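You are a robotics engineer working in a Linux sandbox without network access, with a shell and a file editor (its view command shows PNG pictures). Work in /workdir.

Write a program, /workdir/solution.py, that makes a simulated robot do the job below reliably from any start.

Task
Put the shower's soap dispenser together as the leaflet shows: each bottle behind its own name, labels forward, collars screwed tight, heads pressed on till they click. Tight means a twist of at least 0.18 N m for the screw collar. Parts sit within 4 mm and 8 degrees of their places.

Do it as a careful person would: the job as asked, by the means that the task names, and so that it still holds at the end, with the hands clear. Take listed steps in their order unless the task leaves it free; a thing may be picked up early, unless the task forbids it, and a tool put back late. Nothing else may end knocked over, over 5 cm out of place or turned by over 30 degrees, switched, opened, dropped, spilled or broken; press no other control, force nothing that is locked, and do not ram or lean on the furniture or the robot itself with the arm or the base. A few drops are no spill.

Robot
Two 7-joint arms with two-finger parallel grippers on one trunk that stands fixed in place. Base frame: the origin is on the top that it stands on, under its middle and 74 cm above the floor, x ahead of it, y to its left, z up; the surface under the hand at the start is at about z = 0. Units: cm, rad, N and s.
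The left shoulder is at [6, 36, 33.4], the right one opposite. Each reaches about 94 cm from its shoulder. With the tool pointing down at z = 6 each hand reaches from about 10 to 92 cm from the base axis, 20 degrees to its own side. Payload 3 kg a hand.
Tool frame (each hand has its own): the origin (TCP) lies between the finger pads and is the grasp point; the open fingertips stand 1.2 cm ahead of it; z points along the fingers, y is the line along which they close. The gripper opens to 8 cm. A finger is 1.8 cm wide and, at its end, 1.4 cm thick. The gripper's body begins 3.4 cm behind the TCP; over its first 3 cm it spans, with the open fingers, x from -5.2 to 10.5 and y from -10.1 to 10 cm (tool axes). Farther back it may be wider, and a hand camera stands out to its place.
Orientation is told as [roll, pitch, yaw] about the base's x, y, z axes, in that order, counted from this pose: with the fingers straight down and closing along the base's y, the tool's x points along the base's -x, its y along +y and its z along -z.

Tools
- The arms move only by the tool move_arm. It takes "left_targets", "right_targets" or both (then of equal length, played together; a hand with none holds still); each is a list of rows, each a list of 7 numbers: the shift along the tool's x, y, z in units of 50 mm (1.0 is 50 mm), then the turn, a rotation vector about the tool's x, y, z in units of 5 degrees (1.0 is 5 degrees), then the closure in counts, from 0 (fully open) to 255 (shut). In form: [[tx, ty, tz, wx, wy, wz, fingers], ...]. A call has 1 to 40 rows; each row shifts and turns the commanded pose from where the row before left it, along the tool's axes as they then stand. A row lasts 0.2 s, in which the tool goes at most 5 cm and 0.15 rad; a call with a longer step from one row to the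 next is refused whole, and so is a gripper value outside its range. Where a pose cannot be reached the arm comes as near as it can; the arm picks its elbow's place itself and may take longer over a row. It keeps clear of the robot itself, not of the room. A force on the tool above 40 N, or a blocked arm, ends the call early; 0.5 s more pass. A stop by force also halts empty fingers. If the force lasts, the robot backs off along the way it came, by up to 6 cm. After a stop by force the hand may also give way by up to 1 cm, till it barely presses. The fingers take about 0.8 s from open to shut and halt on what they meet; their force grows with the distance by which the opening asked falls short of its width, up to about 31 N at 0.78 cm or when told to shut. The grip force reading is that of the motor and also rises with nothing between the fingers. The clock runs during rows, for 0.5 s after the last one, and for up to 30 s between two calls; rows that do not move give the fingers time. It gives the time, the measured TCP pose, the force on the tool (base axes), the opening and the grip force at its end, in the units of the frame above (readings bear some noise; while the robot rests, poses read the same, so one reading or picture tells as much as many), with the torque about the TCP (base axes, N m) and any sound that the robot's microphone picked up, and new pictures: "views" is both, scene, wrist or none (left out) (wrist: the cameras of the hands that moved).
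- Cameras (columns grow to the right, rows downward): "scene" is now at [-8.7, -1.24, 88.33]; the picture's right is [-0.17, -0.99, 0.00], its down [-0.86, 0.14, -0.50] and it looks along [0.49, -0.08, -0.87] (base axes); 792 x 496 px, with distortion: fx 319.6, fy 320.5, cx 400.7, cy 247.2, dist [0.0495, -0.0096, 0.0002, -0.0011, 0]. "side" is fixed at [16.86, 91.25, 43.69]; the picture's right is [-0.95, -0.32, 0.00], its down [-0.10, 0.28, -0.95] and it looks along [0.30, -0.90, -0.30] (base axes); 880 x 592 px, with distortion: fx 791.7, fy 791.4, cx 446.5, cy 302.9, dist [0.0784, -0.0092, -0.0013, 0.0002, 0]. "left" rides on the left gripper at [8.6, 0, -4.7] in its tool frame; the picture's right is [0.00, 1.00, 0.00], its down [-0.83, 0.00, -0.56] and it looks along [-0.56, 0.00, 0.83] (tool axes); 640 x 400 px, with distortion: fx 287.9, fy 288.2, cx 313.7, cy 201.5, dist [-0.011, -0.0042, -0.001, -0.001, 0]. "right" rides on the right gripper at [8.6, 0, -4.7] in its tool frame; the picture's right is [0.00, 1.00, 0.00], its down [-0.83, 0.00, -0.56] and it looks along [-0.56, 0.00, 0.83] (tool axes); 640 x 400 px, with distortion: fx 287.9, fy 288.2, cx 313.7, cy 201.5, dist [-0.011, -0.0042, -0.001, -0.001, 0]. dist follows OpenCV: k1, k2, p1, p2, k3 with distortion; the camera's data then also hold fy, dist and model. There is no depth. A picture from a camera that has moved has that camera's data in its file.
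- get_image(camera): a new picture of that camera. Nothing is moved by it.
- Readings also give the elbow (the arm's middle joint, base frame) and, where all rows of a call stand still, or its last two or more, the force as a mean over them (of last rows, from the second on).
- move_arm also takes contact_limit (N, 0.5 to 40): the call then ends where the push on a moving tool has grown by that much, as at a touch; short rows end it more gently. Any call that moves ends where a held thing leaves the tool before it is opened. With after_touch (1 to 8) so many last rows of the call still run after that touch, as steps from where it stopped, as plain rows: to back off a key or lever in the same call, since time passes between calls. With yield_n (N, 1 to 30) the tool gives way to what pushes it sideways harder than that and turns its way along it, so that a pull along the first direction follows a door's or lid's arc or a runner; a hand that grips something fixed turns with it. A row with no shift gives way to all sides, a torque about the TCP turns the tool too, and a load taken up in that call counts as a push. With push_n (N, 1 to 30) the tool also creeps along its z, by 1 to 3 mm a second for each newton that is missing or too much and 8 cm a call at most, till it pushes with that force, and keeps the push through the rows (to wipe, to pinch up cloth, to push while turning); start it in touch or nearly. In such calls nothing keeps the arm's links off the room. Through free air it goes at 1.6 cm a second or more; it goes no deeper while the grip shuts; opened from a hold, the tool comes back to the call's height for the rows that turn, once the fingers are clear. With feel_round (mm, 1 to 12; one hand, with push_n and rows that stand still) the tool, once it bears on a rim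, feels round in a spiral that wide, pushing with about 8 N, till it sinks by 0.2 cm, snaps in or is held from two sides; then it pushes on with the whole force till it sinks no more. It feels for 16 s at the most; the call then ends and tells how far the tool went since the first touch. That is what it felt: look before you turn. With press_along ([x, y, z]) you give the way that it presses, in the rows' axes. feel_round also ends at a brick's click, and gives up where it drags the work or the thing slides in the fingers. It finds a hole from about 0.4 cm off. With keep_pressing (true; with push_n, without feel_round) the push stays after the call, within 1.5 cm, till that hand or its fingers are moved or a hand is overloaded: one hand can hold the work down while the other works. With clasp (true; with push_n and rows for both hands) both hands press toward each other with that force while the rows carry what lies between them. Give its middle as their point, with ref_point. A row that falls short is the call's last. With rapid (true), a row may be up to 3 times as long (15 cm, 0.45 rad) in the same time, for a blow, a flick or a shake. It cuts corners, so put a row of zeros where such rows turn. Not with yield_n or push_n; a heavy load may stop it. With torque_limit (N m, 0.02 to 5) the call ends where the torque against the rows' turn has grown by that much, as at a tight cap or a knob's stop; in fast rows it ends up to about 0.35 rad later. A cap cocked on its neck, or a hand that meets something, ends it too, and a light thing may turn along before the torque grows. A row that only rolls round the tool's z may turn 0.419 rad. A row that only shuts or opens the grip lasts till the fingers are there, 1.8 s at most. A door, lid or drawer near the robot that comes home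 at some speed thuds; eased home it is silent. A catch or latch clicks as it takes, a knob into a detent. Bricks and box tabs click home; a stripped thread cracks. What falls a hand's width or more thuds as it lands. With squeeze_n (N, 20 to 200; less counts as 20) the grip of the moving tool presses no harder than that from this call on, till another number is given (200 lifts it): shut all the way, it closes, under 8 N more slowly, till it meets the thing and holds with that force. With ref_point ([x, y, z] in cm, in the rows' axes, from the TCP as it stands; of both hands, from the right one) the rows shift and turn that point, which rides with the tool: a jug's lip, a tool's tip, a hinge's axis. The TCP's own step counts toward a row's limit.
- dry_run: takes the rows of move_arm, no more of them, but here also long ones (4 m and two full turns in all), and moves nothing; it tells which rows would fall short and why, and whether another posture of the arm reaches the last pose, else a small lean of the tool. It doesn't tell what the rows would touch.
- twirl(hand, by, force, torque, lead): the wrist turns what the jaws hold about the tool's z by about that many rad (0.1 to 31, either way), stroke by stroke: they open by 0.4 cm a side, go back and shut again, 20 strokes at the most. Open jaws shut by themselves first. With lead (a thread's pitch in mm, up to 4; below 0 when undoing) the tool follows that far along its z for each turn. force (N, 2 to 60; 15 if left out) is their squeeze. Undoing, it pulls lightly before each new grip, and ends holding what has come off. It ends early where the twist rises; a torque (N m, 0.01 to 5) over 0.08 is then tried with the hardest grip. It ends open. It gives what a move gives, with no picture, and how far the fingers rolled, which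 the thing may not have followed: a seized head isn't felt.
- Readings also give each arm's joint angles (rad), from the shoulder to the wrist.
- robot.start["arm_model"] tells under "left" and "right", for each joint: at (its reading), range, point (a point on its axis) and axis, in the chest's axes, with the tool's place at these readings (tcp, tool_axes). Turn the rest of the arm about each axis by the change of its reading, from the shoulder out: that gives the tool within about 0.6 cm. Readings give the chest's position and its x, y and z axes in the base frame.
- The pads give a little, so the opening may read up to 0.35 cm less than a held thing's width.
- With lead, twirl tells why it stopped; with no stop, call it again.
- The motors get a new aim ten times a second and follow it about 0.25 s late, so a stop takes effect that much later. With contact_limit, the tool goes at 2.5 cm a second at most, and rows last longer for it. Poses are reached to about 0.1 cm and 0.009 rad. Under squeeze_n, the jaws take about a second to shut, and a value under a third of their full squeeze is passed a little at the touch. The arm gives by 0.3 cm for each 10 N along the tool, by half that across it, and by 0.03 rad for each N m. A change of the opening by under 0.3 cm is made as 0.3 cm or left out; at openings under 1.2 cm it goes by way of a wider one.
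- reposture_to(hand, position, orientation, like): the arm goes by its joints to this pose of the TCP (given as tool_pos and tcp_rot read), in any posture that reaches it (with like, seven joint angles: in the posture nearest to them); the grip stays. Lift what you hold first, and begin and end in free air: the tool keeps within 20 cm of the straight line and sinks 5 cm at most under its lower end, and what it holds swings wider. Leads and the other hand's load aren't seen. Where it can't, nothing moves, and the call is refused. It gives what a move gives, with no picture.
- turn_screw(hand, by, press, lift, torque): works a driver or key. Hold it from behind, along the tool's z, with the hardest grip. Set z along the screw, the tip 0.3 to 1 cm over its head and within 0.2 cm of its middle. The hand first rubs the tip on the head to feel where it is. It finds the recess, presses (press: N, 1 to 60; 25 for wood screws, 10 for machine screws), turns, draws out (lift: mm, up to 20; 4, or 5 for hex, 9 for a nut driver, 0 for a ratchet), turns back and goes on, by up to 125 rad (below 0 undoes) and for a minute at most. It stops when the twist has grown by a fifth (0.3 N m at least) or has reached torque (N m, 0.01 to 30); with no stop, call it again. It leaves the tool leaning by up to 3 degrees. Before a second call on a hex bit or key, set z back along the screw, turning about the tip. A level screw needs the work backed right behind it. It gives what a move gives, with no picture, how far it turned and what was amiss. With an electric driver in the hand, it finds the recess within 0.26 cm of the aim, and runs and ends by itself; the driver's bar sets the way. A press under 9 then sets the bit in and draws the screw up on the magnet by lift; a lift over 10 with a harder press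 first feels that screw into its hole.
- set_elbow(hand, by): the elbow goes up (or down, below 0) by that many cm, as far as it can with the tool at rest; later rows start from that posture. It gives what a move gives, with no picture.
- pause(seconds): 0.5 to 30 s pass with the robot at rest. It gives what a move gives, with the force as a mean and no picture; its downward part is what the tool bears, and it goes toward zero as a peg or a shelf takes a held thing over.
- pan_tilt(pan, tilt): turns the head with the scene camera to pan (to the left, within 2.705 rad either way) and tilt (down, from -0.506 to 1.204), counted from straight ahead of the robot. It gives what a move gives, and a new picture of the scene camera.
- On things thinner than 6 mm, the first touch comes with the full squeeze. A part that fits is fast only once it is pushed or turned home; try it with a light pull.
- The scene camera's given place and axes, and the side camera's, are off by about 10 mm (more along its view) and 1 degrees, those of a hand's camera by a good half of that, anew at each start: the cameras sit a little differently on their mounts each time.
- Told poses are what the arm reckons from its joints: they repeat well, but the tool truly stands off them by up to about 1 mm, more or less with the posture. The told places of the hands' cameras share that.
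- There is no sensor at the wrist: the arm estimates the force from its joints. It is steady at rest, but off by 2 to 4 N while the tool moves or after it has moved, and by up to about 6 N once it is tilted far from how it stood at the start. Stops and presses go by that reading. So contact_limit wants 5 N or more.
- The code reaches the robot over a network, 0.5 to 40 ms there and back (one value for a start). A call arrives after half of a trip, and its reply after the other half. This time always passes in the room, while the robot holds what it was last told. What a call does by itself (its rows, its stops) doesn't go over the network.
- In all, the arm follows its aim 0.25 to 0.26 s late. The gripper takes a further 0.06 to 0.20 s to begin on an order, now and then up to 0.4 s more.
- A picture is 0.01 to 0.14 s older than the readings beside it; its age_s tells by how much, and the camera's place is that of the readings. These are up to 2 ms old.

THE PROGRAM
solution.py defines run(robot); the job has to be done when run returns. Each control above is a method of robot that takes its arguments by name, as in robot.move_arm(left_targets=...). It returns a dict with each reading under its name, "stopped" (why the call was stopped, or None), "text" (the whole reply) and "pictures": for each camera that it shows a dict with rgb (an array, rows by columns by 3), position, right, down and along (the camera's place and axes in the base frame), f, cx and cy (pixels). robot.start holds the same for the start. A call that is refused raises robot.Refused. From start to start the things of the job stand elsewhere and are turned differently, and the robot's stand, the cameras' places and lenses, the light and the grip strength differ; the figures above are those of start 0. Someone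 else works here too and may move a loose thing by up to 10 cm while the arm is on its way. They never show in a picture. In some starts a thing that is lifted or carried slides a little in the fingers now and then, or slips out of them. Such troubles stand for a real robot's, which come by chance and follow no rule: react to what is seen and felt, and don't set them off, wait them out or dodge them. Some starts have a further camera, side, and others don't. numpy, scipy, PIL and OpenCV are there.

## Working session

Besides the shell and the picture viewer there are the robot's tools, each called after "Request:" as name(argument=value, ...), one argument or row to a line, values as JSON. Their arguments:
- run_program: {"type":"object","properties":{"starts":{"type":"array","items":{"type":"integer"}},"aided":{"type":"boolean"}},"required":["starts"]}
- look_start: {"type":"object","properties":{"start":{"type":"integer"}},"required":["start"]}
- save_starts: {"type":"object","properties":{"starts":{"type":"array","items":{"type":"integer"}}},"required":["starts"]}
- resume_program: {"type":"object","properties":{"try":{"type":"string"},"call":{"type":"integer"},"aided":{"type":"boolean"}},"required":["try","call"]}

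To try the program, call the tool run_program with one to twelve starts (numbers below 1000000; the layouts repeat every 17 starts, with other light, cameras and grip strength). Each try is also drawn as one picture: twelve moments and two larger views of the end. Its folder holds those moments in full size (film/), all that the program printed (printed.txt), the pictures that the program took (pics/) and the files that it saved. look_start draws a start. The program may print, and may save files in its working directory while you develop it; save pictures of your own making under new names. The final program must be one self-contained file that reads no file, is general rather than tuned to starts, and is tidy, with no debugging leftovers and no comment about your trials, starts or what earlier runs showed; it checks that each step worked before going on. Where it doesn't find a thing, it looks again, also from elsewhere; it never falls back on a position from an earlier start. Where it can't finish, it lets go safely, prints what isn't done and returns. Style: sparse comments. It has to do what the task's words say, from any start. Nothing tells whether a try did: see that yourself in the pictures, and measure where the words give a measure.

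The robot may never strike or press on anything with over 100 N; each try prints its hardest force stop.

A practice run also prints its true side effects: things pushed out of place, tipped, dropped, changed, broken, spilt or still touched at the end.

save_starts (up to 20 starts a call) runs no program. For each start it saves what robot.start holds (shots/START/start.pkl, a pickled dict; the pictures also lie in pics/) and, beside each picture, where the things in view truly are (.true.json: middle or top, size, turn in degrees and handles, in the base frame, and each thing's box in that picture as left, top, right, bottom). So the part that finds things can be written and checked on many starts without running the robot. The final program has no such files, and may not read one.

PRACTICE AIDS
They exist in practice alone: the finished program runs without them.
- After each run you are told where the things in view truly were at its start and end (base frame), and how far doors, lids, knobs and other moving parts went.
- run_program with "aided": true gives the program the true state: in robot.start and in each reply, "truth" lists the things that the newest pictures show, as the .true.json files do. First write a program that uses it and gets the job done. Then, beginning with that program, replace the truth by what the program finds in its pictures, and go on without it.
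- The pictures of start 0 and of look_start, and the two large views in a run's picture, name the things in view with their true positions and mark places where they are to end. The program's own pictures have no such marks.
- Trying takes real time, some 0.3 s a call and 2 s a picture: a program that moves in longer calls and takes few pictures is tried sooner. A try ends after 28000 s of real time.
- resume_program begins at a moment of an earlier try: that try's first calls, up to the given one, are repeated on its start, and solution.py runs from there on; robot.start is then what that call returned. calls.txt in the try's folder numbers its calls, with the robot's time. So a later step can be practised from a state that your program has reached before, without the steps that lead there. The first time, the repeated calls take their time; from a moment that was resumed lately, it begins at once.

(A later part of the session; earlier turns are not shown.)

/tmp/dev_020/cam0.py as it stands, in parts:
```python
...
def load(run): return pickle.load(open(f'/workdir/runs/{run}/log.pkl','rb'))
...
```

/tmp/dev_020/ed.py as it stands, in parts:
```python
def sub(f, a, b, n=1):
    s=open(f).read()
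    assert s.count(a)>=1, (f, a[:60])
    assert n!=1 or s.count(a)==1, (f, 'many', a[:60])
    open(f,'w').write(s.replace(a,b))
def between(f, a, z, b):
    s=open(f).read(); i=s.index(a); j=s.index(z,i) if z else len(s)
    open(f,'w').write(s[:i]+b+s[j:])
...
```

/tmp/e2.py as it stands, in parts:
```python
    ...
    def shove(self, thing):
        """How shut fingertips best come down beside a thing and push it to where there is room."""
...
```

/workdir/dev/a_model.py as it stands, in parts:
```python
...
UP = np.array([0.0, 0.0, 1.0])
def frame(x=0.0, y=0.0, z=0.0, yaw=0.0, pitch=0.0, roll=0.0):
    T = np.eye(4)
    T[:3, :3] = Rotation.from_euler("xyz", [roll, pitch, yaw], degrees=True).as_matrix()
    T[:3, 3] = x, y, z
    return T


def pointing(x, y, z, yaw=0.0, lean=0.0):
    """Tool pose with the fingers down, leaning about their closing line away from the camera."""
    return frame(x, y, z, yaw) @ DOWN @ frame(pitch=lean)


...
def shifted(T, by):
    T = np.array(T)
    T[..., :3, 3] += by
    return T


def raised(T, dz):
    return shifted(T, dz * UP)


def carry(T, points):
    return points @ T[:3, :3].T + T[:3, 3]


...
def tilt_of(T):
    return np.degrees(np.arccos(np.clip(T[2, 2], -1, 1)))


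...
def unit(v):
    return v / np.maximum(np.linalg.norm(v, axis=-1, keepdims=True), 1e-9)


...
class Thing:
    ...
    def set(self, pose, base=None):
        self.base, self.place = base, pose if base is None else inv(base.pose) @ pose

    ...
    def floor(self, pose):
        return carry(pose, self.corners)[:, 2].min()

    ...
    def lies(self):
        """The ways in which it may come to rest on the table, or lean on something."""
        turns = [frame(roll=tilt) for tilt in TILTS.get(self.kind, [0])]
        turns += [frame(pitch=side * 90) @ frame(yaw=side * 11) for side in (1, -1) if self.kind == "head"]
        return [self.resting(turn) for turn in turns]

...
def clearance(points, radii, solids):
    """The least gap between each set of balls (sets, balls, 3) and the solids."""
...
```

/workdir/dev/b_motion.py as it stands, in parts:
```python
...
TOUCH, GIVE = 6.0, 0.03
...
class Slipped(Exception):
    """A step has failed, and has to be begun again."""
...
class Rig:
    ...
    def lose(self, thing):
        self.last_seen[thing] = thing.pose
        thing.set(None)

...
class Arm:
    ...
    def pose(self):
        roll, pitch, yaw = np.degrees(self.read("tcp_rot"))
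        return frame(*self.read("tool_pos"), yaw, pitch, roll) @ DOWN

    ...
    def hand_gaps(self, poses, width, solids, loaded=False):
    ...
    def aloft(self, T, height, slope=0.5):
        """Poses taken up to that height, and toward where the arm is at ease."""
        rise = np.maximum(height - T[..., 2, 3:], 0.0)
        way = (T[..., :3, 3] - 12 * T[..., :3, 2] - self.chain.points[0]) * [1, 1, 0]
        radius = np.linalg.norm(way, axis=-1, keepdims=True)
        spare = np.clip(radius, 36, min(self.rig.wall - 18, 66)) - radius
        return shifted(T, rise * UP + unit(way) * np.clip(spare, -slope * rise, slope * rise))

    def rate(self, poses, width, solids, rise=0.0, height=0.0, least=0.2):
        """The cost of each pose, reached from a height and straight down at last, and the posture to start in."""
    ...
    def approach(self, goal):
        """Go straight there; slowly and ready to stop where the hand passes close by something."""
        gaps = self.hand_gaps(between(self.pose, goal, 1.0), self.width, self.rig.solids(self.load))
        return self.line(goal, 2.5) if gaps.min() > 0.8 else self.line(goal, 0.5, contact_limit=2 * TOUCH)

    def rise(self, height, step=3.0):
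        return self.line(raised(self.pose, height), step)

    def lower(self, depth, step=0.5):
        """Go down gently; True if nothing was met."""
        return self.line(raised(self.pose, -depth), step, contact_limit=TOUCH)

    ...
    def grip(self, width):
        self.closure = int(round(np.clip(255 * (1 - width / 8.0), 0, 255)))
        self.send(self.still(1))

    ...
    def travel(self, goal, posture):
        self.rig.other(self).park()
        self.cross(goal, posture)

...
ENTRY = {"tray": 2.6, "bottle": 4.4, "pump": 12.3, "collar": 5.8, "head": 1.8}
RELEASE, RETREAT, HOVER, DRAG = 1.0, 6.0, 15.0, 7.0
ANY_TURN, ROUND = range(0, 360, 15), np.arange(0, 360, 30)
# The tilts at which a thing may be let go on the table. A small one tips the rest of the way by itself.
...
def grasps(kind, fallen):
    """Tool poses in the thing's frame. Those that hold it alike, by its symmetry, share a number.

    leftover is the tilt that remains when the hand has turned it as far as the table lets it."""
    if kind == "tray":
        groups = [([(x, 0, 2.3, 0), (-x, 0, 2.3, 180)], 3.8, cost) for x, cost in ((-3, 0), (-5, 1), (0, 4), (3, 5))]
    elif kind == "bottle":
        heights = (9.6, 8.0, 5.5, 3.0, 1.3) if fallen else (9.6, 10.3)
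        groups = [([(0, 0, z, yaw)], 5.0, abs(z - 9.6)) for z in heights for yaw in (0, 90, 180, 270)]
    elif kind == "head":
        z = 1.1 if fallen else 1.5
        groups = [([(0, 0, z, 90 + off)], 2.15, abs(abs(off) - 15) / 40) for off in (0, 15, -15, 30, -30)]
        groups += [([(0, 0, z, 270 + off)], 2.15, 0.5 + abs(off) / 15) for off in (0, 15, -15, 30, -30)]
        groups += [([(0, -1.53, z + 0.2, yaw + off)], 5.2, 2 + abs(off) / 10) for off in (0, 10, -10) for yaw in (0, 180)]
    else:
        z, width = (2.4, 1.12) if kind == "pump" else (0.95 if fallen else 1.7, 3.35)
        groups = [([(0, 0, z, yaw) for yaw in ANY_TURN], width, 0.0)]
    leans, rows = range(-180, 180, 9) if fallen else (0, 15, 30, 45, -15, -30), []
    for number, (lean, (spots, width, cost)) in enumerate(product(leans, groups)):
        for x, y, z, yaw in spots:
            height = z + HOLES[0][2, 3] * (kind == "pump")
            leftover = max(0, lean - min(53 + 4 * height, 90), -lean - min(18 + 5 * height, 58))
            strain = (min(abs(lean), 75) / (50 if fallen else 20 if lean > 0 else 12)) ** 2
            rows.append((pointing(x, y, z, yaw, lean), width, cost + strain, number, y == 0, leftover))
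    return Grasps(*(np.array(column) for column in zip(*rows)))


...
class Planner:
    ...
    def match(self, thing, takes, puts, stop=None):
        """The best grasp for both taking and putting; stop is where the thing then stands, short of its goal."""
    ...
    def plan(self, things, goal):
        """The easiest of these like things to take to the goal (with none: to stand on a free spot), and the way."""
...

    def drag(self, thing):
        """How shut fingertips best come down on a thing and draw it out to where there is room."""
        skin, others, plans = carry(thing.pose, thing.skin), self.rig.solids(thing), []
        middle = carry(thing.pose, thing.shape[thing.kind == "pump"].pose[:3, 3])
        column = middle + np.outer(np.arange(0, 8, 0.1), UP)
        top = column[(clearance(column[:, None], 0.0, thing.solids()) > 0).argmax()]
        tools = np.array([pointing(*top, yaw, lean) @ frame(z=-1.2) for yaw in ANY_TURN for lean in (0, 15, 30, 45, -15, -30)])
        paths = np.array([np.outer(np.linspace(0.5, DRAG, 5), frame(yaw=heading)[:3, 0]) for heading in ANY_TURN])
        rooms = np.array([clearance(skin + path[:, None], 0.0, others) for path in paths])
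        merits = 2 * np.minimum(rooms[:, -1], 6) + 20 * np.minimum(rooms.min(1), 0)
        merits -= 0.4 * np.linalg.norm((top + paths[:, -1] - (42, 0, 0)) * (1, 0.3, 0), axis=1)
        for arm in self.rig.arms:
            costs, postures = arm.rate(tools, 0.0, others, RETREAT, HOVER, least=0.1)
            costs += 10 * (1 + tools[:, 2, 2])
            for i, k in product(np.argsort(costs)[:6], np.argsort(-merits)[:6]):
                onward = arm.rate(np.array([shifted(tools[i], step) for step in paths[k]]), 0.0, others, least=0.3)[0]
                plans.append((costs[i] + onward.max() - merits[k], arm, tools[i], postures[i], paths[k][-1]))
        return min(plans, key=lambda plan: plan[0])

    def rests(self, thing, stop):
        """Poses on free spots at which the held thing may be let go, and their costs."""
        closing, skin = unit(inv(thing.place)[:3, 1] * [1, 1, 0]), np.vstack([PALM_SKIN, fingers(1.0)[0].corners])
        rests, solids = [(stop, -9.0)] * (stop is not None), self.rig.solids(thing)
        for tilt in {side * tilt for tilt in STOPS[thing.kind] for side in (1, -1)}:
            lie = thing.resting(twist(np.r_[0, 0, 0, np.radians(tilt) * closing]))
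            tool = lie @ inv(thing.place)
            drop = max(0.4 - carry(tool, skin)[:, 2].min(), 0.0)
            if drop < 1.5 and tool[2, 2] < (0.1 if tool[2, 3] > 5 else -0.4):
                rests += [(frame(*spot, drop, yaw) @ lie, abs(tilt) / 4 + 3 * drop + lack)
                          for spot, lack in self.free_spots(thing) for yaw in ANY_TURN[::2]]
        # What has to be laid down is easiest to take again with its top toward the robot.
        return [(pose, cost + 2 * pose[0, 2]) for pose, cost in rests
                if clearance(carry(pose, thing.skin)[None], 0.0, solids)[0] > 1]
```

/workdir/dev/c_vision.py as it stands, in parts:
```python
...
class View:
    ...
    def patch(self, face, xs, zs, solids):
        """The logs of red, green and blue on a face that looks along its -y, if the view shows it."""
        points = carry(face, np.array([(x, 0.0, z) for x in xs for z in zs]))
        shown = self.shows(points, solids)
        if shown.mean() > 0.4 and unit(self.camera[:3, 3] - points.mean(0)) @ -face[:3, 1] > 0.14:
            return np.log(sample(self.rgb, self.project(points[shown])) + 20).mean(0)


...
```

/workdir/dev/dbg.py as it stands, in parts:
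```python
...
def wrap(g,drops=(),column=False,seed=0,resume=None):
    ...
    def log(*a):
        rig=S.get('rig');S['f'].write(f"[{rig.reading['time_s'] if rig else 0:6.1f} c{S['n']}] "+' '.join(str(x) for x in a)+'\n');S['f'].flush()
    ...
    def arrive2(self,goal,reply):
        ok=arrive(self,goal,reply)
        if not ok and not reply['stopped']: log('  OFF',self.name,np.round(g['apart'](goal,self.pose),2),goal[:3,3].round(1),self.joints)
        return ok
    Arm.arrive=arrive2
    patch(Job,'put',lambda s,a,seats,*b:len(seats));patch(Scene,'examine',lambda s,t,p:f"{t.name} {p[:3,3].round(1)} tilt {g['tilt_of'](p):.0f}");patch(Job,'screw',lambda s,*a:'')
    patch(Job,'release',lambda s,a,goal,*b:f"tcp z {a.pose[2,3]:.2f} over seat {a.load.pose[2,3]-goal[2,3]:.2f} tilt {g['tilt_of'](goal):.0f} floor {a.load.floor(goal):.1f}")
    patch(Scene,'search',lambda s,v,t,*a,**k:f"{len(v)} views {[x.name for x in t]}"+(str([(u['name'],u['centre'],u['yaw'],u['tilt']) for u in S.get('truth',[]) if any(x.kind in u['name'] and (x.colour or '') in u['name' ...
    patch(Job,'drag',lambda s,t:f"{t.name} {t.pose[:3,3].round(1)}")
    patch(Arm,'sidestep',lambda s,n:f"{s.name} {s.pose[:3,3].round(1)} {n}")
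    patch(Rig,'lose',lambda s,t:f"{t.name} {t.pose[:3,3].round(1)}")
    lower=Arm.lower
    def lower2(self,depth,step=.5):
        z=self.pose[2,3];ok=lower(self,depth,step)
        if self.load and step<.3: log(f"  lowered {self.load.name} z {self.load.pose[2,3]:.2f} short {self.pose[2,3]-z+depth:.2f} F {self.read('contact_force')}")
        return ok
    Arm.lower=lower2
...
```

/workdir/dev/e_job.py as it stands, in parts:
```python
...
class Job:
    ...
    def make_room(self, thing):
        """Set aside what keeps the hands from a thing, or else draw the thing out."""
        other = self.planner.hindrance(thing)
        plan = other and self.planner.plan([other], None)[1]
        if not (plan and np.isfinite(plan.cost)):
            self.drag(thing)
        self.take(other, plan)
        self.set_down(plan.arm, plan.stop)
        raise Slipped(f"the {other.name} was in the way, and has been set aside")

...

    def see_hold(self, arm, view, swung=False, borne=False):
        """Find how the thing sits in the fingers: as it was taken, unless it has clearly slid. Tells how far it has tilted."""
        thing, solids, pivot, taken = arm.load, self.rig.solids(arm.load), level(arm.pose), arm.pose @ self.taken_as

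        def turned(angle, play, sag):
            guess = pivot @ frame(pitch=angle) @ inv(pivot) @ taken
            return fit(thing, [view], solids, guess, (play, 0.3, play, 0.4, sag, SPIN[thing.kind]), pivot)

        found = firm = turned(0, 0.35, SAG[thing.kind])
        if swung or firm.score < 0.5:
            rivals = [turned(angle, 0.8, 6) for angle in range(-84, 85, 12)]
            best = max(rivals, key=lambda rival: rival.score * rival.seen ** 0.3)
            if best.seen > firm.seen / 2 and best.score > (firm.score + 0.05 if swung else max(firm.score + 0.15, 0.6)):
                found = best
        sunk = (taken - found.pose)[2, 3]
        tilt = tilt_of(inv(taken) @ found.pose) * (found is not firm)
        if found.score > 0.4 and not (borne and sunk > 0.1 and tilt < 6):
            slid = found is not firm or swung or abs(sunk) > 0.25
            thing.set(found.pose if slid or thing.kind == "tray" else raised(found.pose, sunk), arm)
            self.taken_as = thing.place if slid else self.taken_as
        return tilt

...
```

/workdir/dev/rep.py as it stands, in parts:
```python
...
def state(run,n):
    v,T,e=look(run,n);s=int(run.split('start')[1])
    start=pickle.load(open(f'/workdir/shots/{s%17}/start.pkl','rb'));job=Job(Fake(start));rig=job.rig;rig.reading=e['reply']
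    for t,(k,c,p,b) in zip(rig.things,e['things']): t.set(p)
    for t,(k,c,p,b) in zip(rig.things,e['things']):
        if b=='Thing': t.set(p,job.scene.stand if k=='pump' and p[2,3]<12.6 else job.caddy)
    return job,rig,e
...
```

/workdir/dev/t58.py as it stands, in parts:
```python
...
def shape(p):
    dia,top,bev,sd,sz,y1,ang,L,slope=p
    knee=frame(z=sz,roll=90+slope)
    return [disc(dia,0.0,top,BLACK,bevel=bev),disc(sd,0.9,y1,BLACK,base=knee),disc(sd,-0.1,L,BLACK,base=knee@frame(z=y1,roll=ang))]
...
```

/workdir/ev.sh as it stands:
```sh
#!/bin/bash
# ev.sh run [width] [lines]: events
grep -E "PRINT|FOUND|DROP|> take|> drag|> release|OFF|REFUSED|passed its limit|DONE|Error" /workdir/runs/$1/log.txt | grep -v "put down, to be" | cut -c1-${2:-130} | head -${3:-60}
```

```bash
cd /workdir && awk '/c482\]/,/c546\]/' runs/028_start41/log.txt | cut -c1-260; cat dev/show.py dev/rep.py
```

```text
[1056.4 c482] PRINT the head has slipped out of the right hand
[1063.9 c487] > search 1 views ['head'][('pump head', [38.1, 9.0, 17.4], 127.0, 1), ('pump head', [42.7, 2.8, 17.4], 127.0, 0), ('pump head', [12.7, -9.0, 1.1], -69.0, 0)]
[1063.9 c487]   FOUND head centre [14.1 -8.5  1.1] tilt 180
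[1063.9 c487] > examine head [14.1 -8.5  2.1] tilt 180
[1080.1 c493] > search 3 views ['head'][('pump head', [38.1, 9.0, 17.4], 127.0, 1), ('pump head', [42.7, 2.8, 17.4], 127.0, 0), ('pump head', [12.7, -9.0, 1.1], -69.0, 0)]
[1080.1 c493]   FOUND head centre [14.  -8.5  0. ] tilt 0
[1080.1 c493] > take head right cost 5.2 at [14.  -8.5  0. ] lean 15 tilt 0 rel 15 w 2.15 direct True
[1094.5 c496]     v121 follow head s0.98 n58 moved 0.06/0.7 err -0.02 -0.09 0.00 yaw -1.0 tilt 0/0.0
[1099.9 c500]     v122 follow head s0.01 n89 moved 0.01/0.1 err 9.44 2.90 0.00 yaw 2.9 tilt 0/0.0
[1099.9 c500] > lose head [14.1 -8.6  0. ]
[1099.9 c500] PRINT the head is not where it was
[1099.9 c500] > examine head [14.1 -8.6  0. ] tilt 0
[1135.6 c516] > search 3 views ['head'][('pump head', [38.1, 9.0, 17.4], 127.0, 1), ('pump head', [42.7, 2.8, 17.4], 127.0, 0), ('pump head', [3.2, -11.9, 1.1], -73.0, 0)]
[1142.8 c518] > search 1 views ['head'][('pump head', [38.1, 9.0, 17.4], 127.0, 1), ('pump head', [42.7, 2.8, 17.4], 127.0, 0), ('pump head', [3.2, -11.9, 1.1], -73.0, 0)]
[1142.8 c518]   FOUND head centre [  4.4 -11.6   0. ] tilt 0
[1142.8 c518] > examine head [  4.4 -11.6   0. ] tilt 0
[1150.9 c522] > search 1 views ['head'][('pump head', [38.1, 9.0, 17.4], 127.0, 1), ('pump head', [42.7, 2.8, 17.4], 127.0, 0), ('pump head', [3.2, -11.9, 1.1], -73.0, 0)]
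[1150.9 c522]   FOUND head centre [  4.5 -11.5   1.1] tilt 180
[1150.9 c522] > drag head [  4.5 -11.5   2.1]
[1174.4 c528]    move_arm left stopped:  row 10 (left hand): TOUCH heard: None [5.11, -11.84, 3.63] [1.2, 1.8, 0.0] 0.0
[1180.6 c529]   OFF left [2.14 0.46] [ 12.1 -11.8   3.6] [ 1.299  0.592  0.049  2.126  0.471  0.859 -2.712]
[1181.7 c530] > lose head [  9.2 -11.6   2.1]
[1181.7 c530] PRINT no hand could take the head from where it was
[1181.7 c530] > examine head [  9.2 -11.6   2.1] tilt 180
[1211.5 c540] > search 2 views ['head'][('pump head', [38.1, 9.0, 17.4], 127.0, 1), ('pump head', [42.7, 2.8, 17.4], 127.0, 0), ('pump head', [6.4, -15.1, 0.8], 101.0, 92)]
[1211.5 c540]   FOUND head centre [  6.3 -13.7   1.1] tilt 90
[1211.5 c540] > drag head [  5.2 -13.7   1.1]
[1228.6 c544]    move_arm left stopped:  row 9 (left hand): TOUCH heard: None [6.86, -14.09, 3.63] [1.0, 0.4, 1.6] 0.0
[1234.9 c545]   OFF left [2.11 0.26] [ 13.9 -14.1   3.6] [1.232 0.641 0.089 2.032 0.412 0.895 0.459]
[1236.0 c546] > lose head [ 10.  -13.9   1.1]
"""show.py run:view[:x,y,w,h] ... -> v/a.png with the fits of that look"""
from lib import *
load_parts(globals(),'a_model','b_motion','c_vision','d_scene','e_job')
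LOGS={}
def look(run,n):
    if run not in LOGS: LOGS[run]=pickle.load(open(glob.glob(f'/workdir/runs/{run}/log.pkl')[0],'rb'))
    e=LOGS[run][n];a=FakeArm(e['hand']);a.fix=e['fix'];a.width=e['reply'][e['hand']+'_width'];v=View(e['pic'],a);T=[]
    for k,c,p,b in e['things']:
        t=Thing(k,c);t.set(p);t.b=b;T.append(t)
    return v,T,e
def mine(T,kind,colour,pose):
    return min((t for t in T if t.kind==kind and t.colour==colour and t.pose is not None),key=lambda t:np.linalg.norm((t.pose-pose)[:3,3]))
if __name__=='__main__':
    ims=[]
    for a in sys.argv[1:]:
        run,n,*box=a.split(':');v,T,e=look(run,int(n));items=[]
        for k,c,guess,doubt,pivot,pose,score in e['fits']:
            t=mine(T,k,c,guess);items.append((t,pose,[s for u in T if u is not t for s in u.solids()]))
        x,y,w=map(int,box[0].split(',')) if box else (0,0,640);sc=max(1,round(640/w))
        im=draw(globals(),v,items,sc)[y*sc:(y+w*5//8)*sc,x*sc:(x+w)*sc];ims.append(cv2.resize(im,(640,400)))
    sheet(ims,'/workdir/v/a.png',2 if len(ims)<5 else 3)
"""rebuild a Job at a logged look"""
from show import *
np.set_printoptions(precision=2,suppress=True,linewidth=170)
def state(run,n):
    v,T,e=look(run,n);s=int(run.split('start')[1])
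    start=pickle.load(open(f'/workdir/shots/{s%17}/start.pkl','rb'));job=Job(Fake(start));rig=job.rig;rig.reading=e['reply']
    for t,(k,c,p,b) in zip(rig.things,e['things']): t.set(p)
    for t,(k,c,p,b) in zip(rig.things,e['things']):
        if b=='Thing': t.set(p,job.scene.stand if k=='pump' and p[2,3]<12.6 else job.caddy)
    return job,rig,e
def topmap(rig,th,box=(20,65,-25,20),S=10,extra=()):
    im=np.full(((box[1]-box[0])*S,(box[3]-box[2])*S,3),255,np.uint8)
    for t,sol in [(t,t.solids()) for t in rig.things]+[(None,extra)]:
        for b,T in sol:
            p=carry(T,b.corners);h=cv2.convexHull(np.c_[(box[3]-p[:,1])*S,(box[1]-p[:,0])*S].astype(np.int32))
            cv2.polylines(im,[h],True,(0,0,255) if t is th else (0,160,0) if t is None else (255-int(p[:,2].max()*13).__and__(255),80,0),1)
    return im
```

```bash
cd /workdir/dev && python - <<'E'
import pickle
L=pickle.load(open('/workdir/runs/028_start41/log.pkl','rb'))
for i in range(120,len(L)):
    e=L[i];print(i,e['call'],e['hand'],e['reply'][e['hand']+'_tool_pos'])
    if i>136:break
E
python show.py 028_start41:122 028_start41:126 028_start41:127 028_start41:128 028_start41:129 028_start41:131
```

```text
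120 493 right [15.98, -5.14, 14.54]
121 496 right [15.81, -3.88, 15.05]
122 500 right [14.09, -8.57, 4.71]
123 506 right [17.01, -6.85, 13.61]
124 514 left [18.12, -8.67, 13.4]
125 516 left [16.98, -10.23, 13.65]
126 518 left [18.38, -8.55, 29.19]
127 522 left [7.81, -11.57, 13.69]
128 536 left [12.64, -11.56, 14.94]
129 540 left [18.28, -11.63, 22.05]
130 550 left [14.4, -13.93, 14.74]
131 554 left [18.73, -9.41, 22.0]
132 561 right [15.5, -6.14, 22.0]
133 577 left [13.45, -13.47, 14.74]
134 581 left [18.23, -10.66, 22.0]
135 588 right [15.06, -7.41, 22.04]
136 604 left [13.42, -13.54, 14.67]
137 608 left [18.1, -10.65, 22.07]
```

View /workdir/v/a.png

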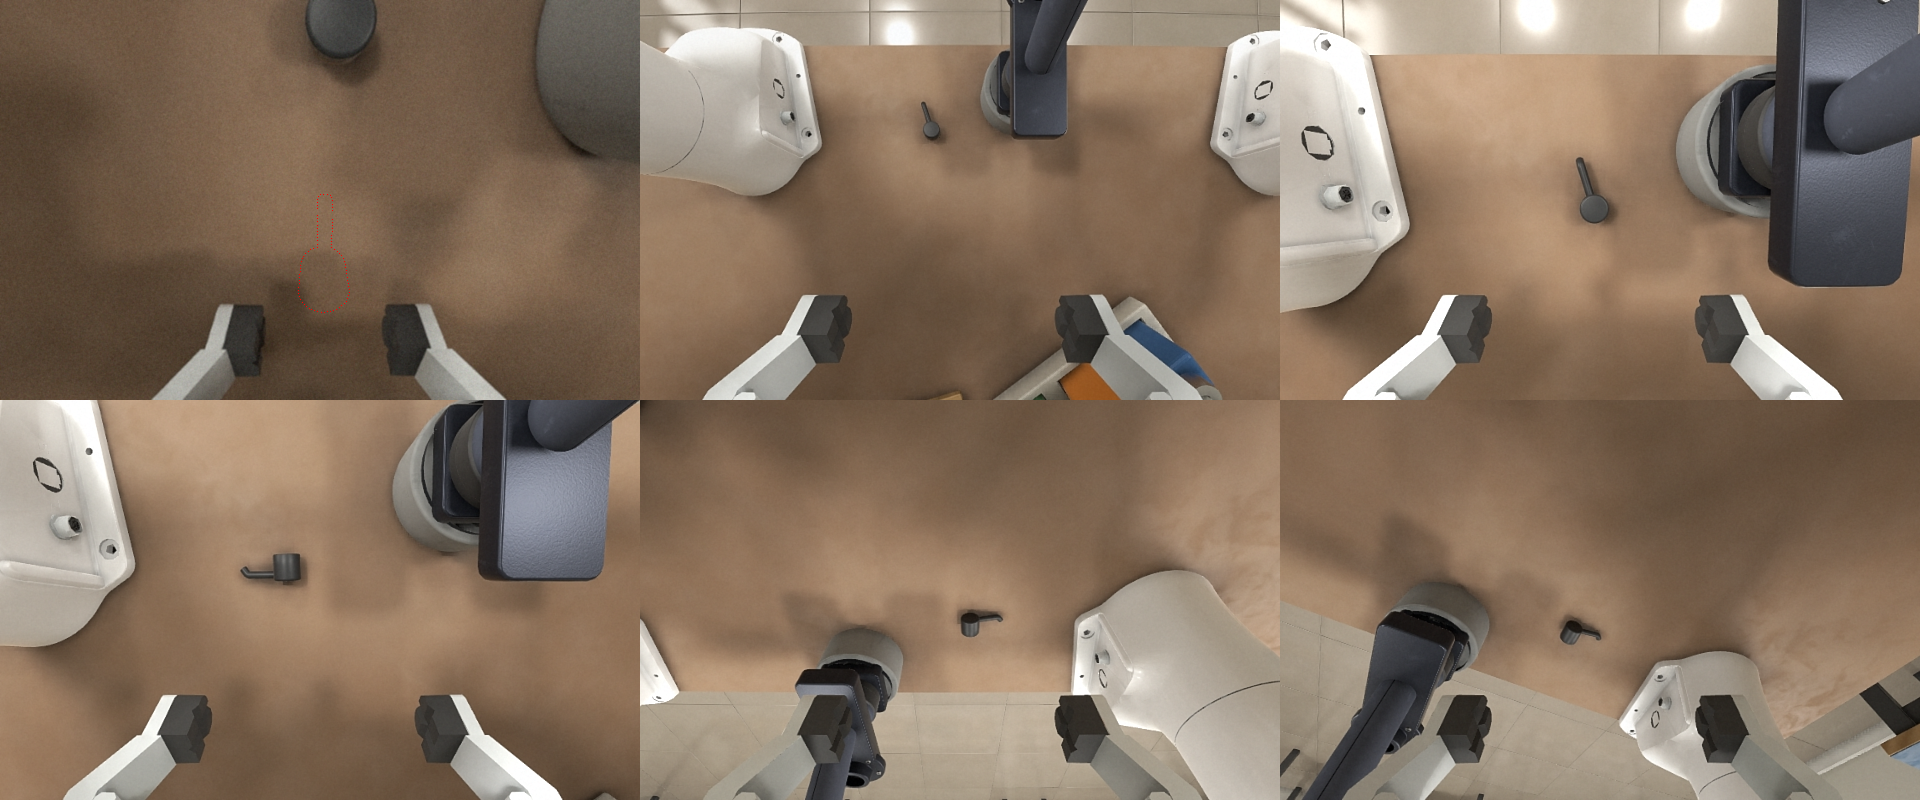

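```bash
cd /workdir && for f in $(grep -l '> drag' runs/*/log.txt); do echo "== $f"; grep -E '> drag|FOUND|> take' $f | grep -A3 '> drag' | cut -c1-130 | head -12; done 2>/dev/null | head -120
```

```text
== runs/021_start7/log.txt
[ 596.9 c11] > drag collar [39.3 -5.8  1.9]
[ 643.0 c33]   FOUND collar centre [38.8 -5.8  1. ] tilt 180
[ 643.0 c33] > drag collar [38.8 -5.8  1.9]
[ 697.1 c57]   FOUND collar centre [38.8 -5.8  1. ] tilt 180
[ 697.1 c57] > drag collar [38.8 -5.8  1.9]
[ 754.7 c82]   FOUND collar centre [38.8 -5.8  1. ] tilt 180
[ 754.7 c82] > drag collar [38.8 -5.8  1.9]
[ 767.1 c83] > drag collar [38.8 -5.8  1.9]
[ 808.6 c105]   FOUND collar centre [38.  -5.8  1. ] tilt 180
[ 808.6 c105] > drag collar [38.  -5.8  1.9]
[ 857.6 c126]   FOUND collar centre [37.9 -5.8  1. ] tilt 180
[ 857.6 c126] > take collar right cost 43.2 at [37.9 -5.8  1.9] lean 45 tilt 180 rel -135 w 3.35 direct False
== runs/023_start7/log.txt
[ 599.0 c13] > drag collar [39.3 -5.7  1.9]
[ 649.9 c35]   FOUND collar centre [32.8 -5.9  1. ] tilt 180
[ 649.9 c35] > take collar left cost 36.5 at [32.8 -5.9  1.9] lean 18 tilt 180 rel 162 w 3.35 direct False
[ 720.3 c72]   FOUND collar centre [28.2 -3.6  1.9] tilt 91
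== runs/024_start1/log.txt
[ 457.7 c254] > drag pump [57.  -7.9  1.6]
[ 499.6 c271]   FOUND pump centre [61.  -5.2  0.6] tilt 85
[ 499.6 c271] > drag pump [ 59.7 -11.9   1.2]
[ 553.5 c293]   FOUND pump centre [64.7 -9.5  0.6] tilt 85
[ 553.5 c293] > take pump right cost 6.8 at [ 66.  -16.3   1.2] lean 49 tilt 85 rel -36 w 1.12 direct True
[ 620.9 c326] > take collar left cost 3.0 at [26.9  2.1  0. ] lean 15 tilt 0 rel 15 w 3.35 direct True
== runs/024_start16/log.txt
[ 338.7 c171] > drag green bottle [73.  -0.1  2.5]
[ 387.4 c193]   FOUND green bottle centre [67.9 -7.   2.5] tilt 90
[ 387.4 c193] > take green bottle left cost 10.8 at [73.1 -6.9  2.5] lean 27 tilt 90 rel 63 w 5.0 direct False
[ 453.3 c231] > take green bottle left cost 3.8 at [36.9 39.   0. ] lean 15 tilt 0 rel 15 w 5.0 direct True
--
[ 965.0 c470] > drag collar [ 34.9 -13.1   1.9]
[1010.1 c493]   FOUND collar centre [ 40.7 -16.6   1. ] tilt 180
[1010.1 c493] > take collar left cost 35.5 at [ 40.7 -16.6   1.9] lean 18 tilt 180 rel 162 w 3.35 direct False
[1074.2 c530]   FOUND collar centre [38.1 39.3  1.8] tilt 91
--
[1285.9 c662] > drag head [60.4 -0.9  1.1]
[1317.4 c678]   FOUND head centre [61.7 -0.5  1.1] tilt 90
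== runs/024_start17/log.txt
[ 209.7 c100] > drag blue bottle [43.5 20.6  2.5]
[ 254.2 c119]   FOUND blue bottle centre [44.2 16.7  2.5] tilt 90
[ 254.2 c119] > take blue bottle right cost 25.7 at [49.4 17.1  2.5] lean 0 tilt 90 rel 90 w 5.0 direct False
[ 308.6 c151]   FOUND blue bottle centre [22.8 12.4  2.5] tilt 90
== runs/024_start21/log.txt
[ 931.8 c567] > drag pump [ 29.8 -34.2   1.2]
[ 968.5 c580]   FOUND pump centre [ 23.  -33.8   0.6] tilt 85
[ 968.5 c580] > drag pump [ 29.8 -34.2   1.2]
[1005.6 c594]   FOUND pump centre [ 23.  -33.7   0.6] tilt 85
[1005.6 c594] > drag pump [ 29.8 -34.2   1.2]
[1043.5 c608]   FOUND pump centre [ 22.9 -33.8   0.6] tilt 85
[1043.5 c608] > drag pump [ 29.8 -34.2   1.2]
[1080.0 c622]   FOUND pump centre [ 23.  -33.7   0.6] tilt 85
[1080.0 c622] > drag pump [ 29.8 -34.2   1.2]
[1116.4 c636]   FOUND pump centre [ 23.  -33.7   0.6] tilt 85
[1116.4 c636] > drag pump [ 29.8 -34.2   1.2]
[1154.8 c650]   FOUND pump centre [ 23.  -33.8   0.6] tilt 85
== runs/024_start24/log.txt
[ 432.9 c218] > drag pump [  2.9 -25.7   1.2]
[ 463.4 c230]   FOUND pump centre [  9.5 -23.9   0.6] tilt 85
[ 463.4 c230] > drag pump [  2.9 -25.6   1.2]
[ 493.9 c242]   FOUND pump centre [  9.5 -24.    0.6] tilt 85
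[ 493.9 c242] > drag pump [  2.8 -25.7   1.2]
[ 524.4 c254]   FOUND pump centre [  8.9 -24.1   0.6] tilt 85
[ 524.4 c254] > drag pump [  2.2 -25.9   1.2]
[ 554.9 c266]   FOUND pump centre [  8.9 -24.1   0.6] tilt 85
[ 554.9 c266] > drag pump [  2.2 -25.9   1.2]
[ 585.3 c278]   FOUND pump centre [  8.8 -24.2   0.6] tilt 85
[ 593.8 c280]   FOUND head centre [ 29.9 -14.6   0. ] tilt 0
[ 606.2 c286]   FOUND head centre [ 29.9 -14.7   0. ] tilt 0
== runs/027_start37/log.txt
[1128.9 c546] > drag head [ 20.2 -24.    1.1]
[1189.0 c570]   FOUND head centre [ 23.5 -21.6   1.1] tilt 90
[1231.7 c590]   FOUND head centre [47.7 -6.7  3.6] tilt 0
== runs/028_start41/log.txt
[1150.9 c522] > drag head [  4.5 -11.5   2.1]
[1211.5 c540]   FOUND head centre [  6.3 -13.7   1.1] tilt 90
[1211.5 c540] > drag head [  5.2 -13.7   1.1]
[1267.7 c561]   FOUND head centre [  6.  -13.7   1.1] tilt 90
[1267.7 c561] > drag head [  4.9 -13.8   1.1]
[1348.3 c588]   FOUND head centre [  5.7 -13.8   1.1] tilt 90
[1348.3 c588] > drag head [  4.7 -13.9   1.1]
[1432.4 c616]   FOUND head centre [  5.4 -14.    1.1] tilt 90
[1432.4 c616] > drag head [  4.4 -14.    1.1]
[1512.5 c642]   FOUND head centre [  5.2 -14.    1.1] tilt 90
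[1512.5 c642] > drag head [  4.2 -14.1   1.1]
[1573.4 c664]   FOUND head centre [  4.8 -14.1   1.1] tilt 90
```

```bash
cd /workdir/dev && cat ed.py && python - <<'E'
from ed import *
between(B,"    def drag(self, thing):","    def rests(self, thing, stop):",'''    def shove(self, thing):
        """How shut fingertips best move a thing out to where there is room: from behind it, or else on its top."""
        skin, others, plans = carry(thing.pose, thing.skin), self.rig.solids(thing), []
        middle = carry(thing.pose, thing.shape[thing.kind == "pump"].pose[:3, 3])

        def beyond(way, gap):
            line = middle + np.outer(np.arange(0, 16, 0.1), way)
            return line[(clearance(line[:, None], 0.0, thing.solids()) > gap).argmax()]

        turns = np.array([pointing(0, 0, 0, yaw, lean) @ frame(z=-1.2) for yaw in ANY_TURN for lean in LEANS])
        skimming = shifted(turns, (thing.floor(thing.pose) + 0.3 + 0.9 * np.abs(turns[:, 2, :1])) * UP)
        paths = np.array([np.outer(np.linspace(0.5, SHOVE, 5), frame(yaw=heading)[:3, 0]) for heading in ANY_TURN])
        rooms = np.array([clearance(skin + path[:, None], 0.0, others) for path in paths])
        merits = 2 * np.minimum(rooms[:, -1], 6) + 20 * np.minimum(rooms.min(1), 0)
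        merits -= 0.4 * np.linalg.norm((middle + paths[:, -1] - (42, 0, 0)) * (1, 0.3, 0), axis=1)
        best = np.argsort(-merits)[:8]
        choices = [(shifted(turns, beyond(UP, 0.0) - 0.7 * UP), others, best, 12.0)]
        choices += [(shifted(skimming, beyond(-unit(paths[k, -1]), 2.0) * (1, 1, 0)), self.rig.solids(), [k], 0.0) for k in best]
        for arm, (tools, solids, headings, extra) in product(self.rig.arms, choices):
            costs, postures = arm.rate(tools, 0.0, solids, RETREAT, HOVER, least=0.1)
            costs += extra + 10 * (1 + tools[:, 2, 2])
            for i, k in product(np.argsort(costs)[:4], headings):
                onward = arm.rate(np.array([shifted(tools[i], step) for step in paths[k]]), 0.0, others, least=0.3)[0]
                plans.append((costs[i] + onward.max() - merits[k], arm, tools[i], postures[i], paths[k, -1]))
        return min(plans, key=lambda plan: plan[0])

''')
sub(B,"RELEASE, RETREAT, HOVER, DRAG = 1.0, 6.0, 15.0, 7.0\nANY_TURN, ROUND = range(0, 360, 15), np.arange(0, 360, 30)","RELEASE, RETREAT, HOVER, SHOVE = 1.0, 6.0, 15.0, 8.0\nANY_TURN, ROUND, LEANS = range(0, 360, 15), np.arange(0, 360, 30), (0, 15, 30, 45, -15, -30)")
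sub(B,"if fallen else (0, 15, 30, 45, -15, -30), []","if fallen else LEANS, []")
between(E,"    def drag(self, thing):","    def see_hold(",'''    def shove(self, thing):
        """Move a thing that no hand can take out into the open, and have it looked for anew."""
        cost, arm, tool, posture, way = self.planner.shove(thing)
        if np.isfinite(cost) and not thing.base:
            arm.setbacks.append(tool)
            arm.grip(0.0)
            arm.travel(arm.aloft(raised(tool, RETREAT), HOVER), posture)
            if arm.approach(raised(tool, 3.0)):
                if arm.lower(arm.pose[2, 3] - tool[2, 3], 0.3):
                    arm.line(shifted(arm.pose, way), 0.4, contact_limit=2 * TOUCH)
                else:
                    arm.line(shifted(arm.pose, way), 0.25, push_n=8.0, press_along=(-arm.pose[2, :3]).tolist())
                thing.set(shifted(thing.pose, 0.7 * (arm.pose - tool)[:3, 3] * [1, 1, 0]))
                arm.line(shifted(arm.pose, 0.5 * (UP - unit(way))))
            arm.rise(RETREAT)
        self.rig.lose(thing)
        raise Slipped(f"no hand could take the {thing.name} from where it was")

''')
sub(E,"            self.drag(thing)\n","            self.shove(thing)\n")
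sub(E,"or else draw the thing out.","or else shove the thing out.")
sub(G,"patch(Job,'drag'","patch(Job,'shove'")
E
sed -i "s/> drag/> (drag|shove)/; s/|drag|/|drag|shove|/" ../ev.sh ../sum.sh; cat ../ev.sh ../sum.sh
cat > t61.py <<'E'
from rep import *
import time
def at(run,call):
    L=pickle.load(open(f'/workdir/runs/{run}/log.pkl','rb'));return [i for i,e in enumerate(L) if e['call']>call][0]
import re
for run in sys.argv[1:]:
  seen=[]
  for l in open(f'/workdir/runs/{run}/log.txt'):
    m=re.match(r'\[.* c(\d+)\] > drag (\w+ )?(\w+) \[(.*)\]',l)
    if not m: continue
    c=int(m[1]);p=np.array(m[4].split(),float)
    if any(np.linalg.norm(p-q)<1.5 for q in seen): continue
    seen.append(p)
    L=pickle.load(open(f'/workdir/runs/{run}/log.pkl','rb'));n=at(run,c)-1
    job,rig,e=state(run,n)
    th=min((t for t in rig.things if t.kind==m[3] and t.pose is not None),key=lambda t:np.linalg.norm(t.pose[:3,3]-p))
    t0=time.time();cost,arm,tool,post,way=job.planner.shove(th)
    print(run,c,n,th.name,th.pose[:3,3],round(tilt_of(th.pose)),'->',round(cost,1),arm.name,tool[:3,3],'lean',round(180-tilt_of(tool)),way,round(time.time()-t0,1),'s')
E
python t61.py 028_start41 024_start24 024_start21 024_start16 024_start17 027_start37
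```

```text
def sub(f, a, b, n=1):
    s=open(f).read()
    assert s.count(a)>=1, (f, a[:60])
    assert n!=1 or s.count(a)==1, (f, 'many', a[:60])
    open(f,'w').write(s.replace(a,b))
def between(f, a, z, b):
    s=open(f).read(); i=s.index(a); j=s.index(z,i) if z else len(s)
    open(f,'w').write(s[:i]+b+s[j:])
A,B,C,D,E=[f'/workdir/dev/{n}.py' for n in ('a_model','b_motion','c_vision','d_scene','e_job')]
G='/workdir/dev/dbg.py'
#!/bin/bash
# ev.sh run [width] [lines]: events
grep -E "PRINT|FOUND|DROP|> take|> (drag|shove)|> release|OFF|REFUSED|passed its limit|DONE|Error" /workdir/runs/$1/log.txt | grep -v "put down, to be" | cut -c1-${2:-130} | head -${3:-60}
#!/bin/bash
# sum.sh NNN : unusual lines of each log
for d in /workdir/runs/$1_*; do echo "== $(basename $d) $(tail -1 $d/log.txt) feel:$(grep -c 'first touch' $d/log.txt) released:$(grep -c '> release' $d/log.txt)"; grep -E "PRINT|REFUSED|OFF|> lose|Error|force on the tool (was|rose|exce)" $d/log.txt | cut -c1-${2:-150} | head -${3:-8}; done
028_start41 522 127 head [  4.44 -11.57   0.  ] 0 -> 14.5 left [  4.96 -11.87   2.49] lean 30 [8. 0. 0.] 8.5 s
028_start41 540 129 head [36.86  7.96 16.45] 0 -> 3.8 left [36.86  7.96 19.1 ] lean 0 [6.93 4.   0.  ] 13.3 s
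028_start41 680 144 head [36.86  7.96 16.45] 0 -> 3.8 left [36.86  7.96 19.1 ] lean 0 [6.93 4.   0.  ] 13.6 s
024_start24 218 62 pump [  2.15 -25.82   1.68] 104 -> inf left [  3.35 -25.44   3.3 ] lean 0 [4.   6.93 0.  ] 2.9 s
024_start24 410 109 collar [ 35.39 -16.01   0.  ] 0 -> -0.5 left [ 36.04 -19.67   1.69] lean 15 [-2.07  7.73  0.  ] 17.4 s
024_start21 567 137 pump [ 29.56 -34.29   1.13] 84 -> inf left [ 28.35 -33.9    2.24] lean 15 [-0. -8.  0.] 9.0 sTraceback (most recent call last):
  File "/workdir/dev/t61.py", line 14, in <module>
    L=pickle.load(open(f'/workdir/runs/{run}/log.pkl','rb'));n=at(run,c)-1
                                                               ~~^^^^^^^
  File "/workdir/dev/t61.py", line 4, in at
    L=pickle.load(open(f'/workdir/runs/{run}/log.pkl','rb'));return [i for i,e in enumerate(L) if e['call']>call][0]
                                                                    ~~~~~~~~~~~~~~~~~~~~~~~~~~~~~~~~~~~~~~~~~~~~~^^^
IndexError: list index out of range
```

```bash
cd /workdir/dev && cat > t62.py <<'E'
from rep import *
for run,n,kind in (('028_start41',127,'head'),('028_start41',130,'head')):
    job,rig,e=state(run,n)
    th=min((t for t in rig.things if t.kind==kind and t.pose is not None),key=lambda t:t.pose[0,3]);print(th.pose)
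    for spot in ((2.0,-11.6),(2.0,-14),(3,-14),(5,-14),(5,-11.6),(7,-14)):
        tools=np.array([pointing(*spot,0.3+0.9*abs(np.sin(np.radians(l))),yaw,l)@frame(z=-1.2) for yaw in ANY_TURN for l in LEANS])
        hg=rig.arms[0].hand_gaps(tools,0.0,rig.solids(th))
        out=[]
        for arm in rig.arms:
            c,q=arm.rate(tools,0.0,rig.solids(th),RETREAT,HOVER,least=0.1)
            out.append([(int(i//6*15),LEANS[i%6],round(c[i],1)) for i in np.argsort(c)[:3] if np.isfinite(c[i])])
        print(spot,(hg>0.1).sum(),out)
E
python t62.py
```

```text
[[  0.3    0.96   0.     4.44]
 [ -0.96   0.3    0.   -11.57]
 [  0.     0.     1.     0.  ]
 [  0.     0.     0.     1.  ]]
(2.0, -11.6) 31 [[(330, 45, np.float64(2.1))], [(120, -15, np.float64(13.6)), (105, -15, np.float64(13.7))]]
(2.0, -14) 52 [[(345, 45, np.float64(1.7)), (0, 45, np.float64(2.6)), (345, 30, np.float64(3.0))], [(330, 15, np.float64(14.7)), (150, -15, np.float64(15.4)), (345, 15, np.float64(18.4))]]
(3, -14) 54 [[(345, 30, np.float64(1.3)), (0, 45, np.float64(1.7)), (345, 45, np.float64(2.2))], [(330, 15, np.float64(15.0)), (150, -15, np.float64(15.2)), (345, 15, np.float64(16.6))]]
(5, -14) 63 [[(0, 45, np.float64(1.6)), (0, 30, np.float64(1.7)), (345, 30, np.float64(2.2))], [(135, -15, np.float64(14.1)), (255, 15, np.float64(14.2)), (345, 15, np.float64(16.7))]]
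(5, -11.6) 35 [[(330, 30, np.float64(0.6)), (330, 45, np.float64(0.6)), (345, 45, np.float64(0.9))], [(120, -15, np.float64(12.7)), (135, -15, np.float64(13.4)), (150, -15, np.float64(16.2))]]
(7, -14) 84 [[(0, 45, np.float64(1.3)), (0, 30, np.float64(1.6)), (15, 30, np.float64(2.2))], [(15, 45, np.float64(2.7)), (0, 45, np.float64(3.3)), (255, 15, np.float64(14.1))]]
[[-0.61 -0.8   0.   36.86]
 [ 0.8  -0.61  0.    7.96]
 [ 0.    0.    1.   16.45]
 [ 0.    0.    0.    1.  ]]
(2.0, -11.6) 31 [[(330, 45, np.float64(2.1))], [(120, -15, np.float64(13.6)), (105, -15, np.float64(13.7))]]
(2.0, -14) 52 [[(345, 45, np.float64(1.7)), (0, 45, np.float64(2.6)), (345, 30, np.float64(3.0))], [(330, 15, np.float64(14.7)), (150, -15, np.float64(15.4)), (345, 15, np.float64(18.4))]]
(3, -14) 54 [[(345, 30, np.float64(1.3)), (0, 45, np.float64(1.7)), (345, 45, np.float64(2.2))], [(330, 15, np.float64(15.0)), (150, -15, np.float64(15.2)), (345, 15, np.float64(16.6))]]
(5, -14) 63 [[(0, 45, np.float64(1.6)), (0, 30, np.float64(1.7)), (345, 30, np.float64(2.2))], [(135, -15, np.float64(14.1)), (255, 15, np.float64(14.2)), (345, 15, np.float64(16.7))]]
(5, -11.6) 35 [[(330, 30, np.float64(0.6)), (330, 45, np.float64(0.6)), (345, 45, np.float64(0.9))], [(120, -15, np.float64(12.7)), (135, -15, np.float64(13.4)), (150, -15, np.float64(16.2))]]
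(7, -14) 84 [[(0, 45, np.float64(1.3)), (0, 30, np.float64(1.6)), (15, 30, np.float64(2.2))], [(15, 45, np.float64(2.7)), (0, 45, np.float64(3.3)), (255, 15, np.float64(14.1))]]
```

```bash
cd /workdir/dev && python - <<'E'
from ed import *
between(B,"        best = np.argsort(-merits)[:8]","        return min(plans, key=lambda plan: plan[0])\n\n    def rests",'''        best = np.argsort(-merits)[:8]
        choices = [(shifted(turns, beyond(UP, 0.0) - 0.7 * UP), others, best, 12.0)]
        choices += [(shifted(skimming, beyond(-unit(paths[k, -1]), gap) * (1, 1, 0)), self.rig.solids(), [k], gap - 2)
                    for gap, k in product((2.0, 3.5), best)]
        for arm, (tools, solids, headings, extra) in product(self.rig.arms, choices):
            costs, postures = arm.rate(tools, 0.0, solids, RETREAT, HOVER, least=0.1)
            costs += extra + 10 * (1 + tools[:, 2, 2])
            for i, k in product(np.argsort(costs)[:4], headings):
                if costs[i] - merits[k] < plan[0]:
                    onward = arm.rate(np.array([shifted(tools[i], step) for step in paths[k]]), 0.0, others, least=0.3)[0]
                    rival = costs[i] + onward.max() - merits[k], arm, tools[i], postures[i], paths[k, -1]
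                    plan = rival if rival[0] < plan[0] else plan
''')
sub(B,"        return min(plans, key=lambda plan: plan[0])\n\n    def rests","        return plan[1:]\n\n    def rests")
sub(B,"skin, others, plans = carry(thing.pose, thing.skin), self.rig.solids(thing), []\n        middle","skin, others, plan = carry(thing.pose, thing.skin), self.rig.solids(thing), (np.inf,)\n        middle")
sub(E,'''        cost, arm, tool, posture, way = self.planner.shove(thing)
        if np.isfinite(cost) and not thing.base:
''','''        plan = not thing.base and self.planner.shove(thing)
        if plan:
            arm, tool, posture, way = plan
''')
E
cat > t61.py <<'E'
from rep import *
import time
def show(job,th):
    t0=time.time();p=job.planner.shove(th)
    print(th.name,th.pose[:3,3],round(tilt_of(th.pose)),'->',p and (p[0].name,p[1][:3,3],'lean',round(180-tilt_of(p[1])),p[3]),round(time.time()-t0,1),'s')
for run,n,kind in (('028_start41',127,'head'),('028_start41',129,'head'),('024_start24',62,'pump'),('024_start21',137,'pump')):
    job,rig,e=state(run,n)
    if n==129:
        th=[t for t in rig.things if t.kind==kind and t.base is None][0];L=th.lies()
        for l in L[2:]:
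            for yaw in (0,180):
                th.set(frame(6.3,-14.5,0,yaw)@l);show(job,th)
        continue
    th=min((t for t in rig.things if t.kind==kind and t.pose is not None),key=lambda t:t.pose[2,3]);show(job,th)
E
python t61.py
```

```text
head [  4.44 -11.57   0.  ] 0 -> ('left', array([  4.96, -11.87,   2.49]), 'lean', 30, array([8., 0., 0.])) 6.1 s
head [  5.24 -13.02   1.08] 90 -> ('left', array([  3.79, -11.57,   1.79]), 'lean', 30, array([ 6.93, -4.  ,  0.  ])) 9.2 s
head [  7.35 -15.98   1.08] 90 -> ('left', array([  3.85, -14.39,   1.79]), 'lean', 30, array([ 6.93, -4.  ,  0.  ])) 10.5 s
head [  7.36 -13.02   1.08] 90 -> ('left', array([  3.79, -11.57,   1.79]), 'lean', 30, array([ 6.93, -4.  ,  0.  ])) 9.1 s
head [  5.24 -15.98   1.08] 90 -> ('left', array([  3.85, -14.39,   1.79]), 'lean', 30, array([ 6.93, -4.  ,  0.  ])) 10.7 s
pump [  2.15 -25.82   1.68] 104 -> () 2.6 s
pump [ 32.86 -32.12   0.  ] 0 -> ('left', array([ 33.16, -32.04,   4.46]), 'lean', 15, array([-5.66,  5.66,  0.  ])) 8.4 s
```

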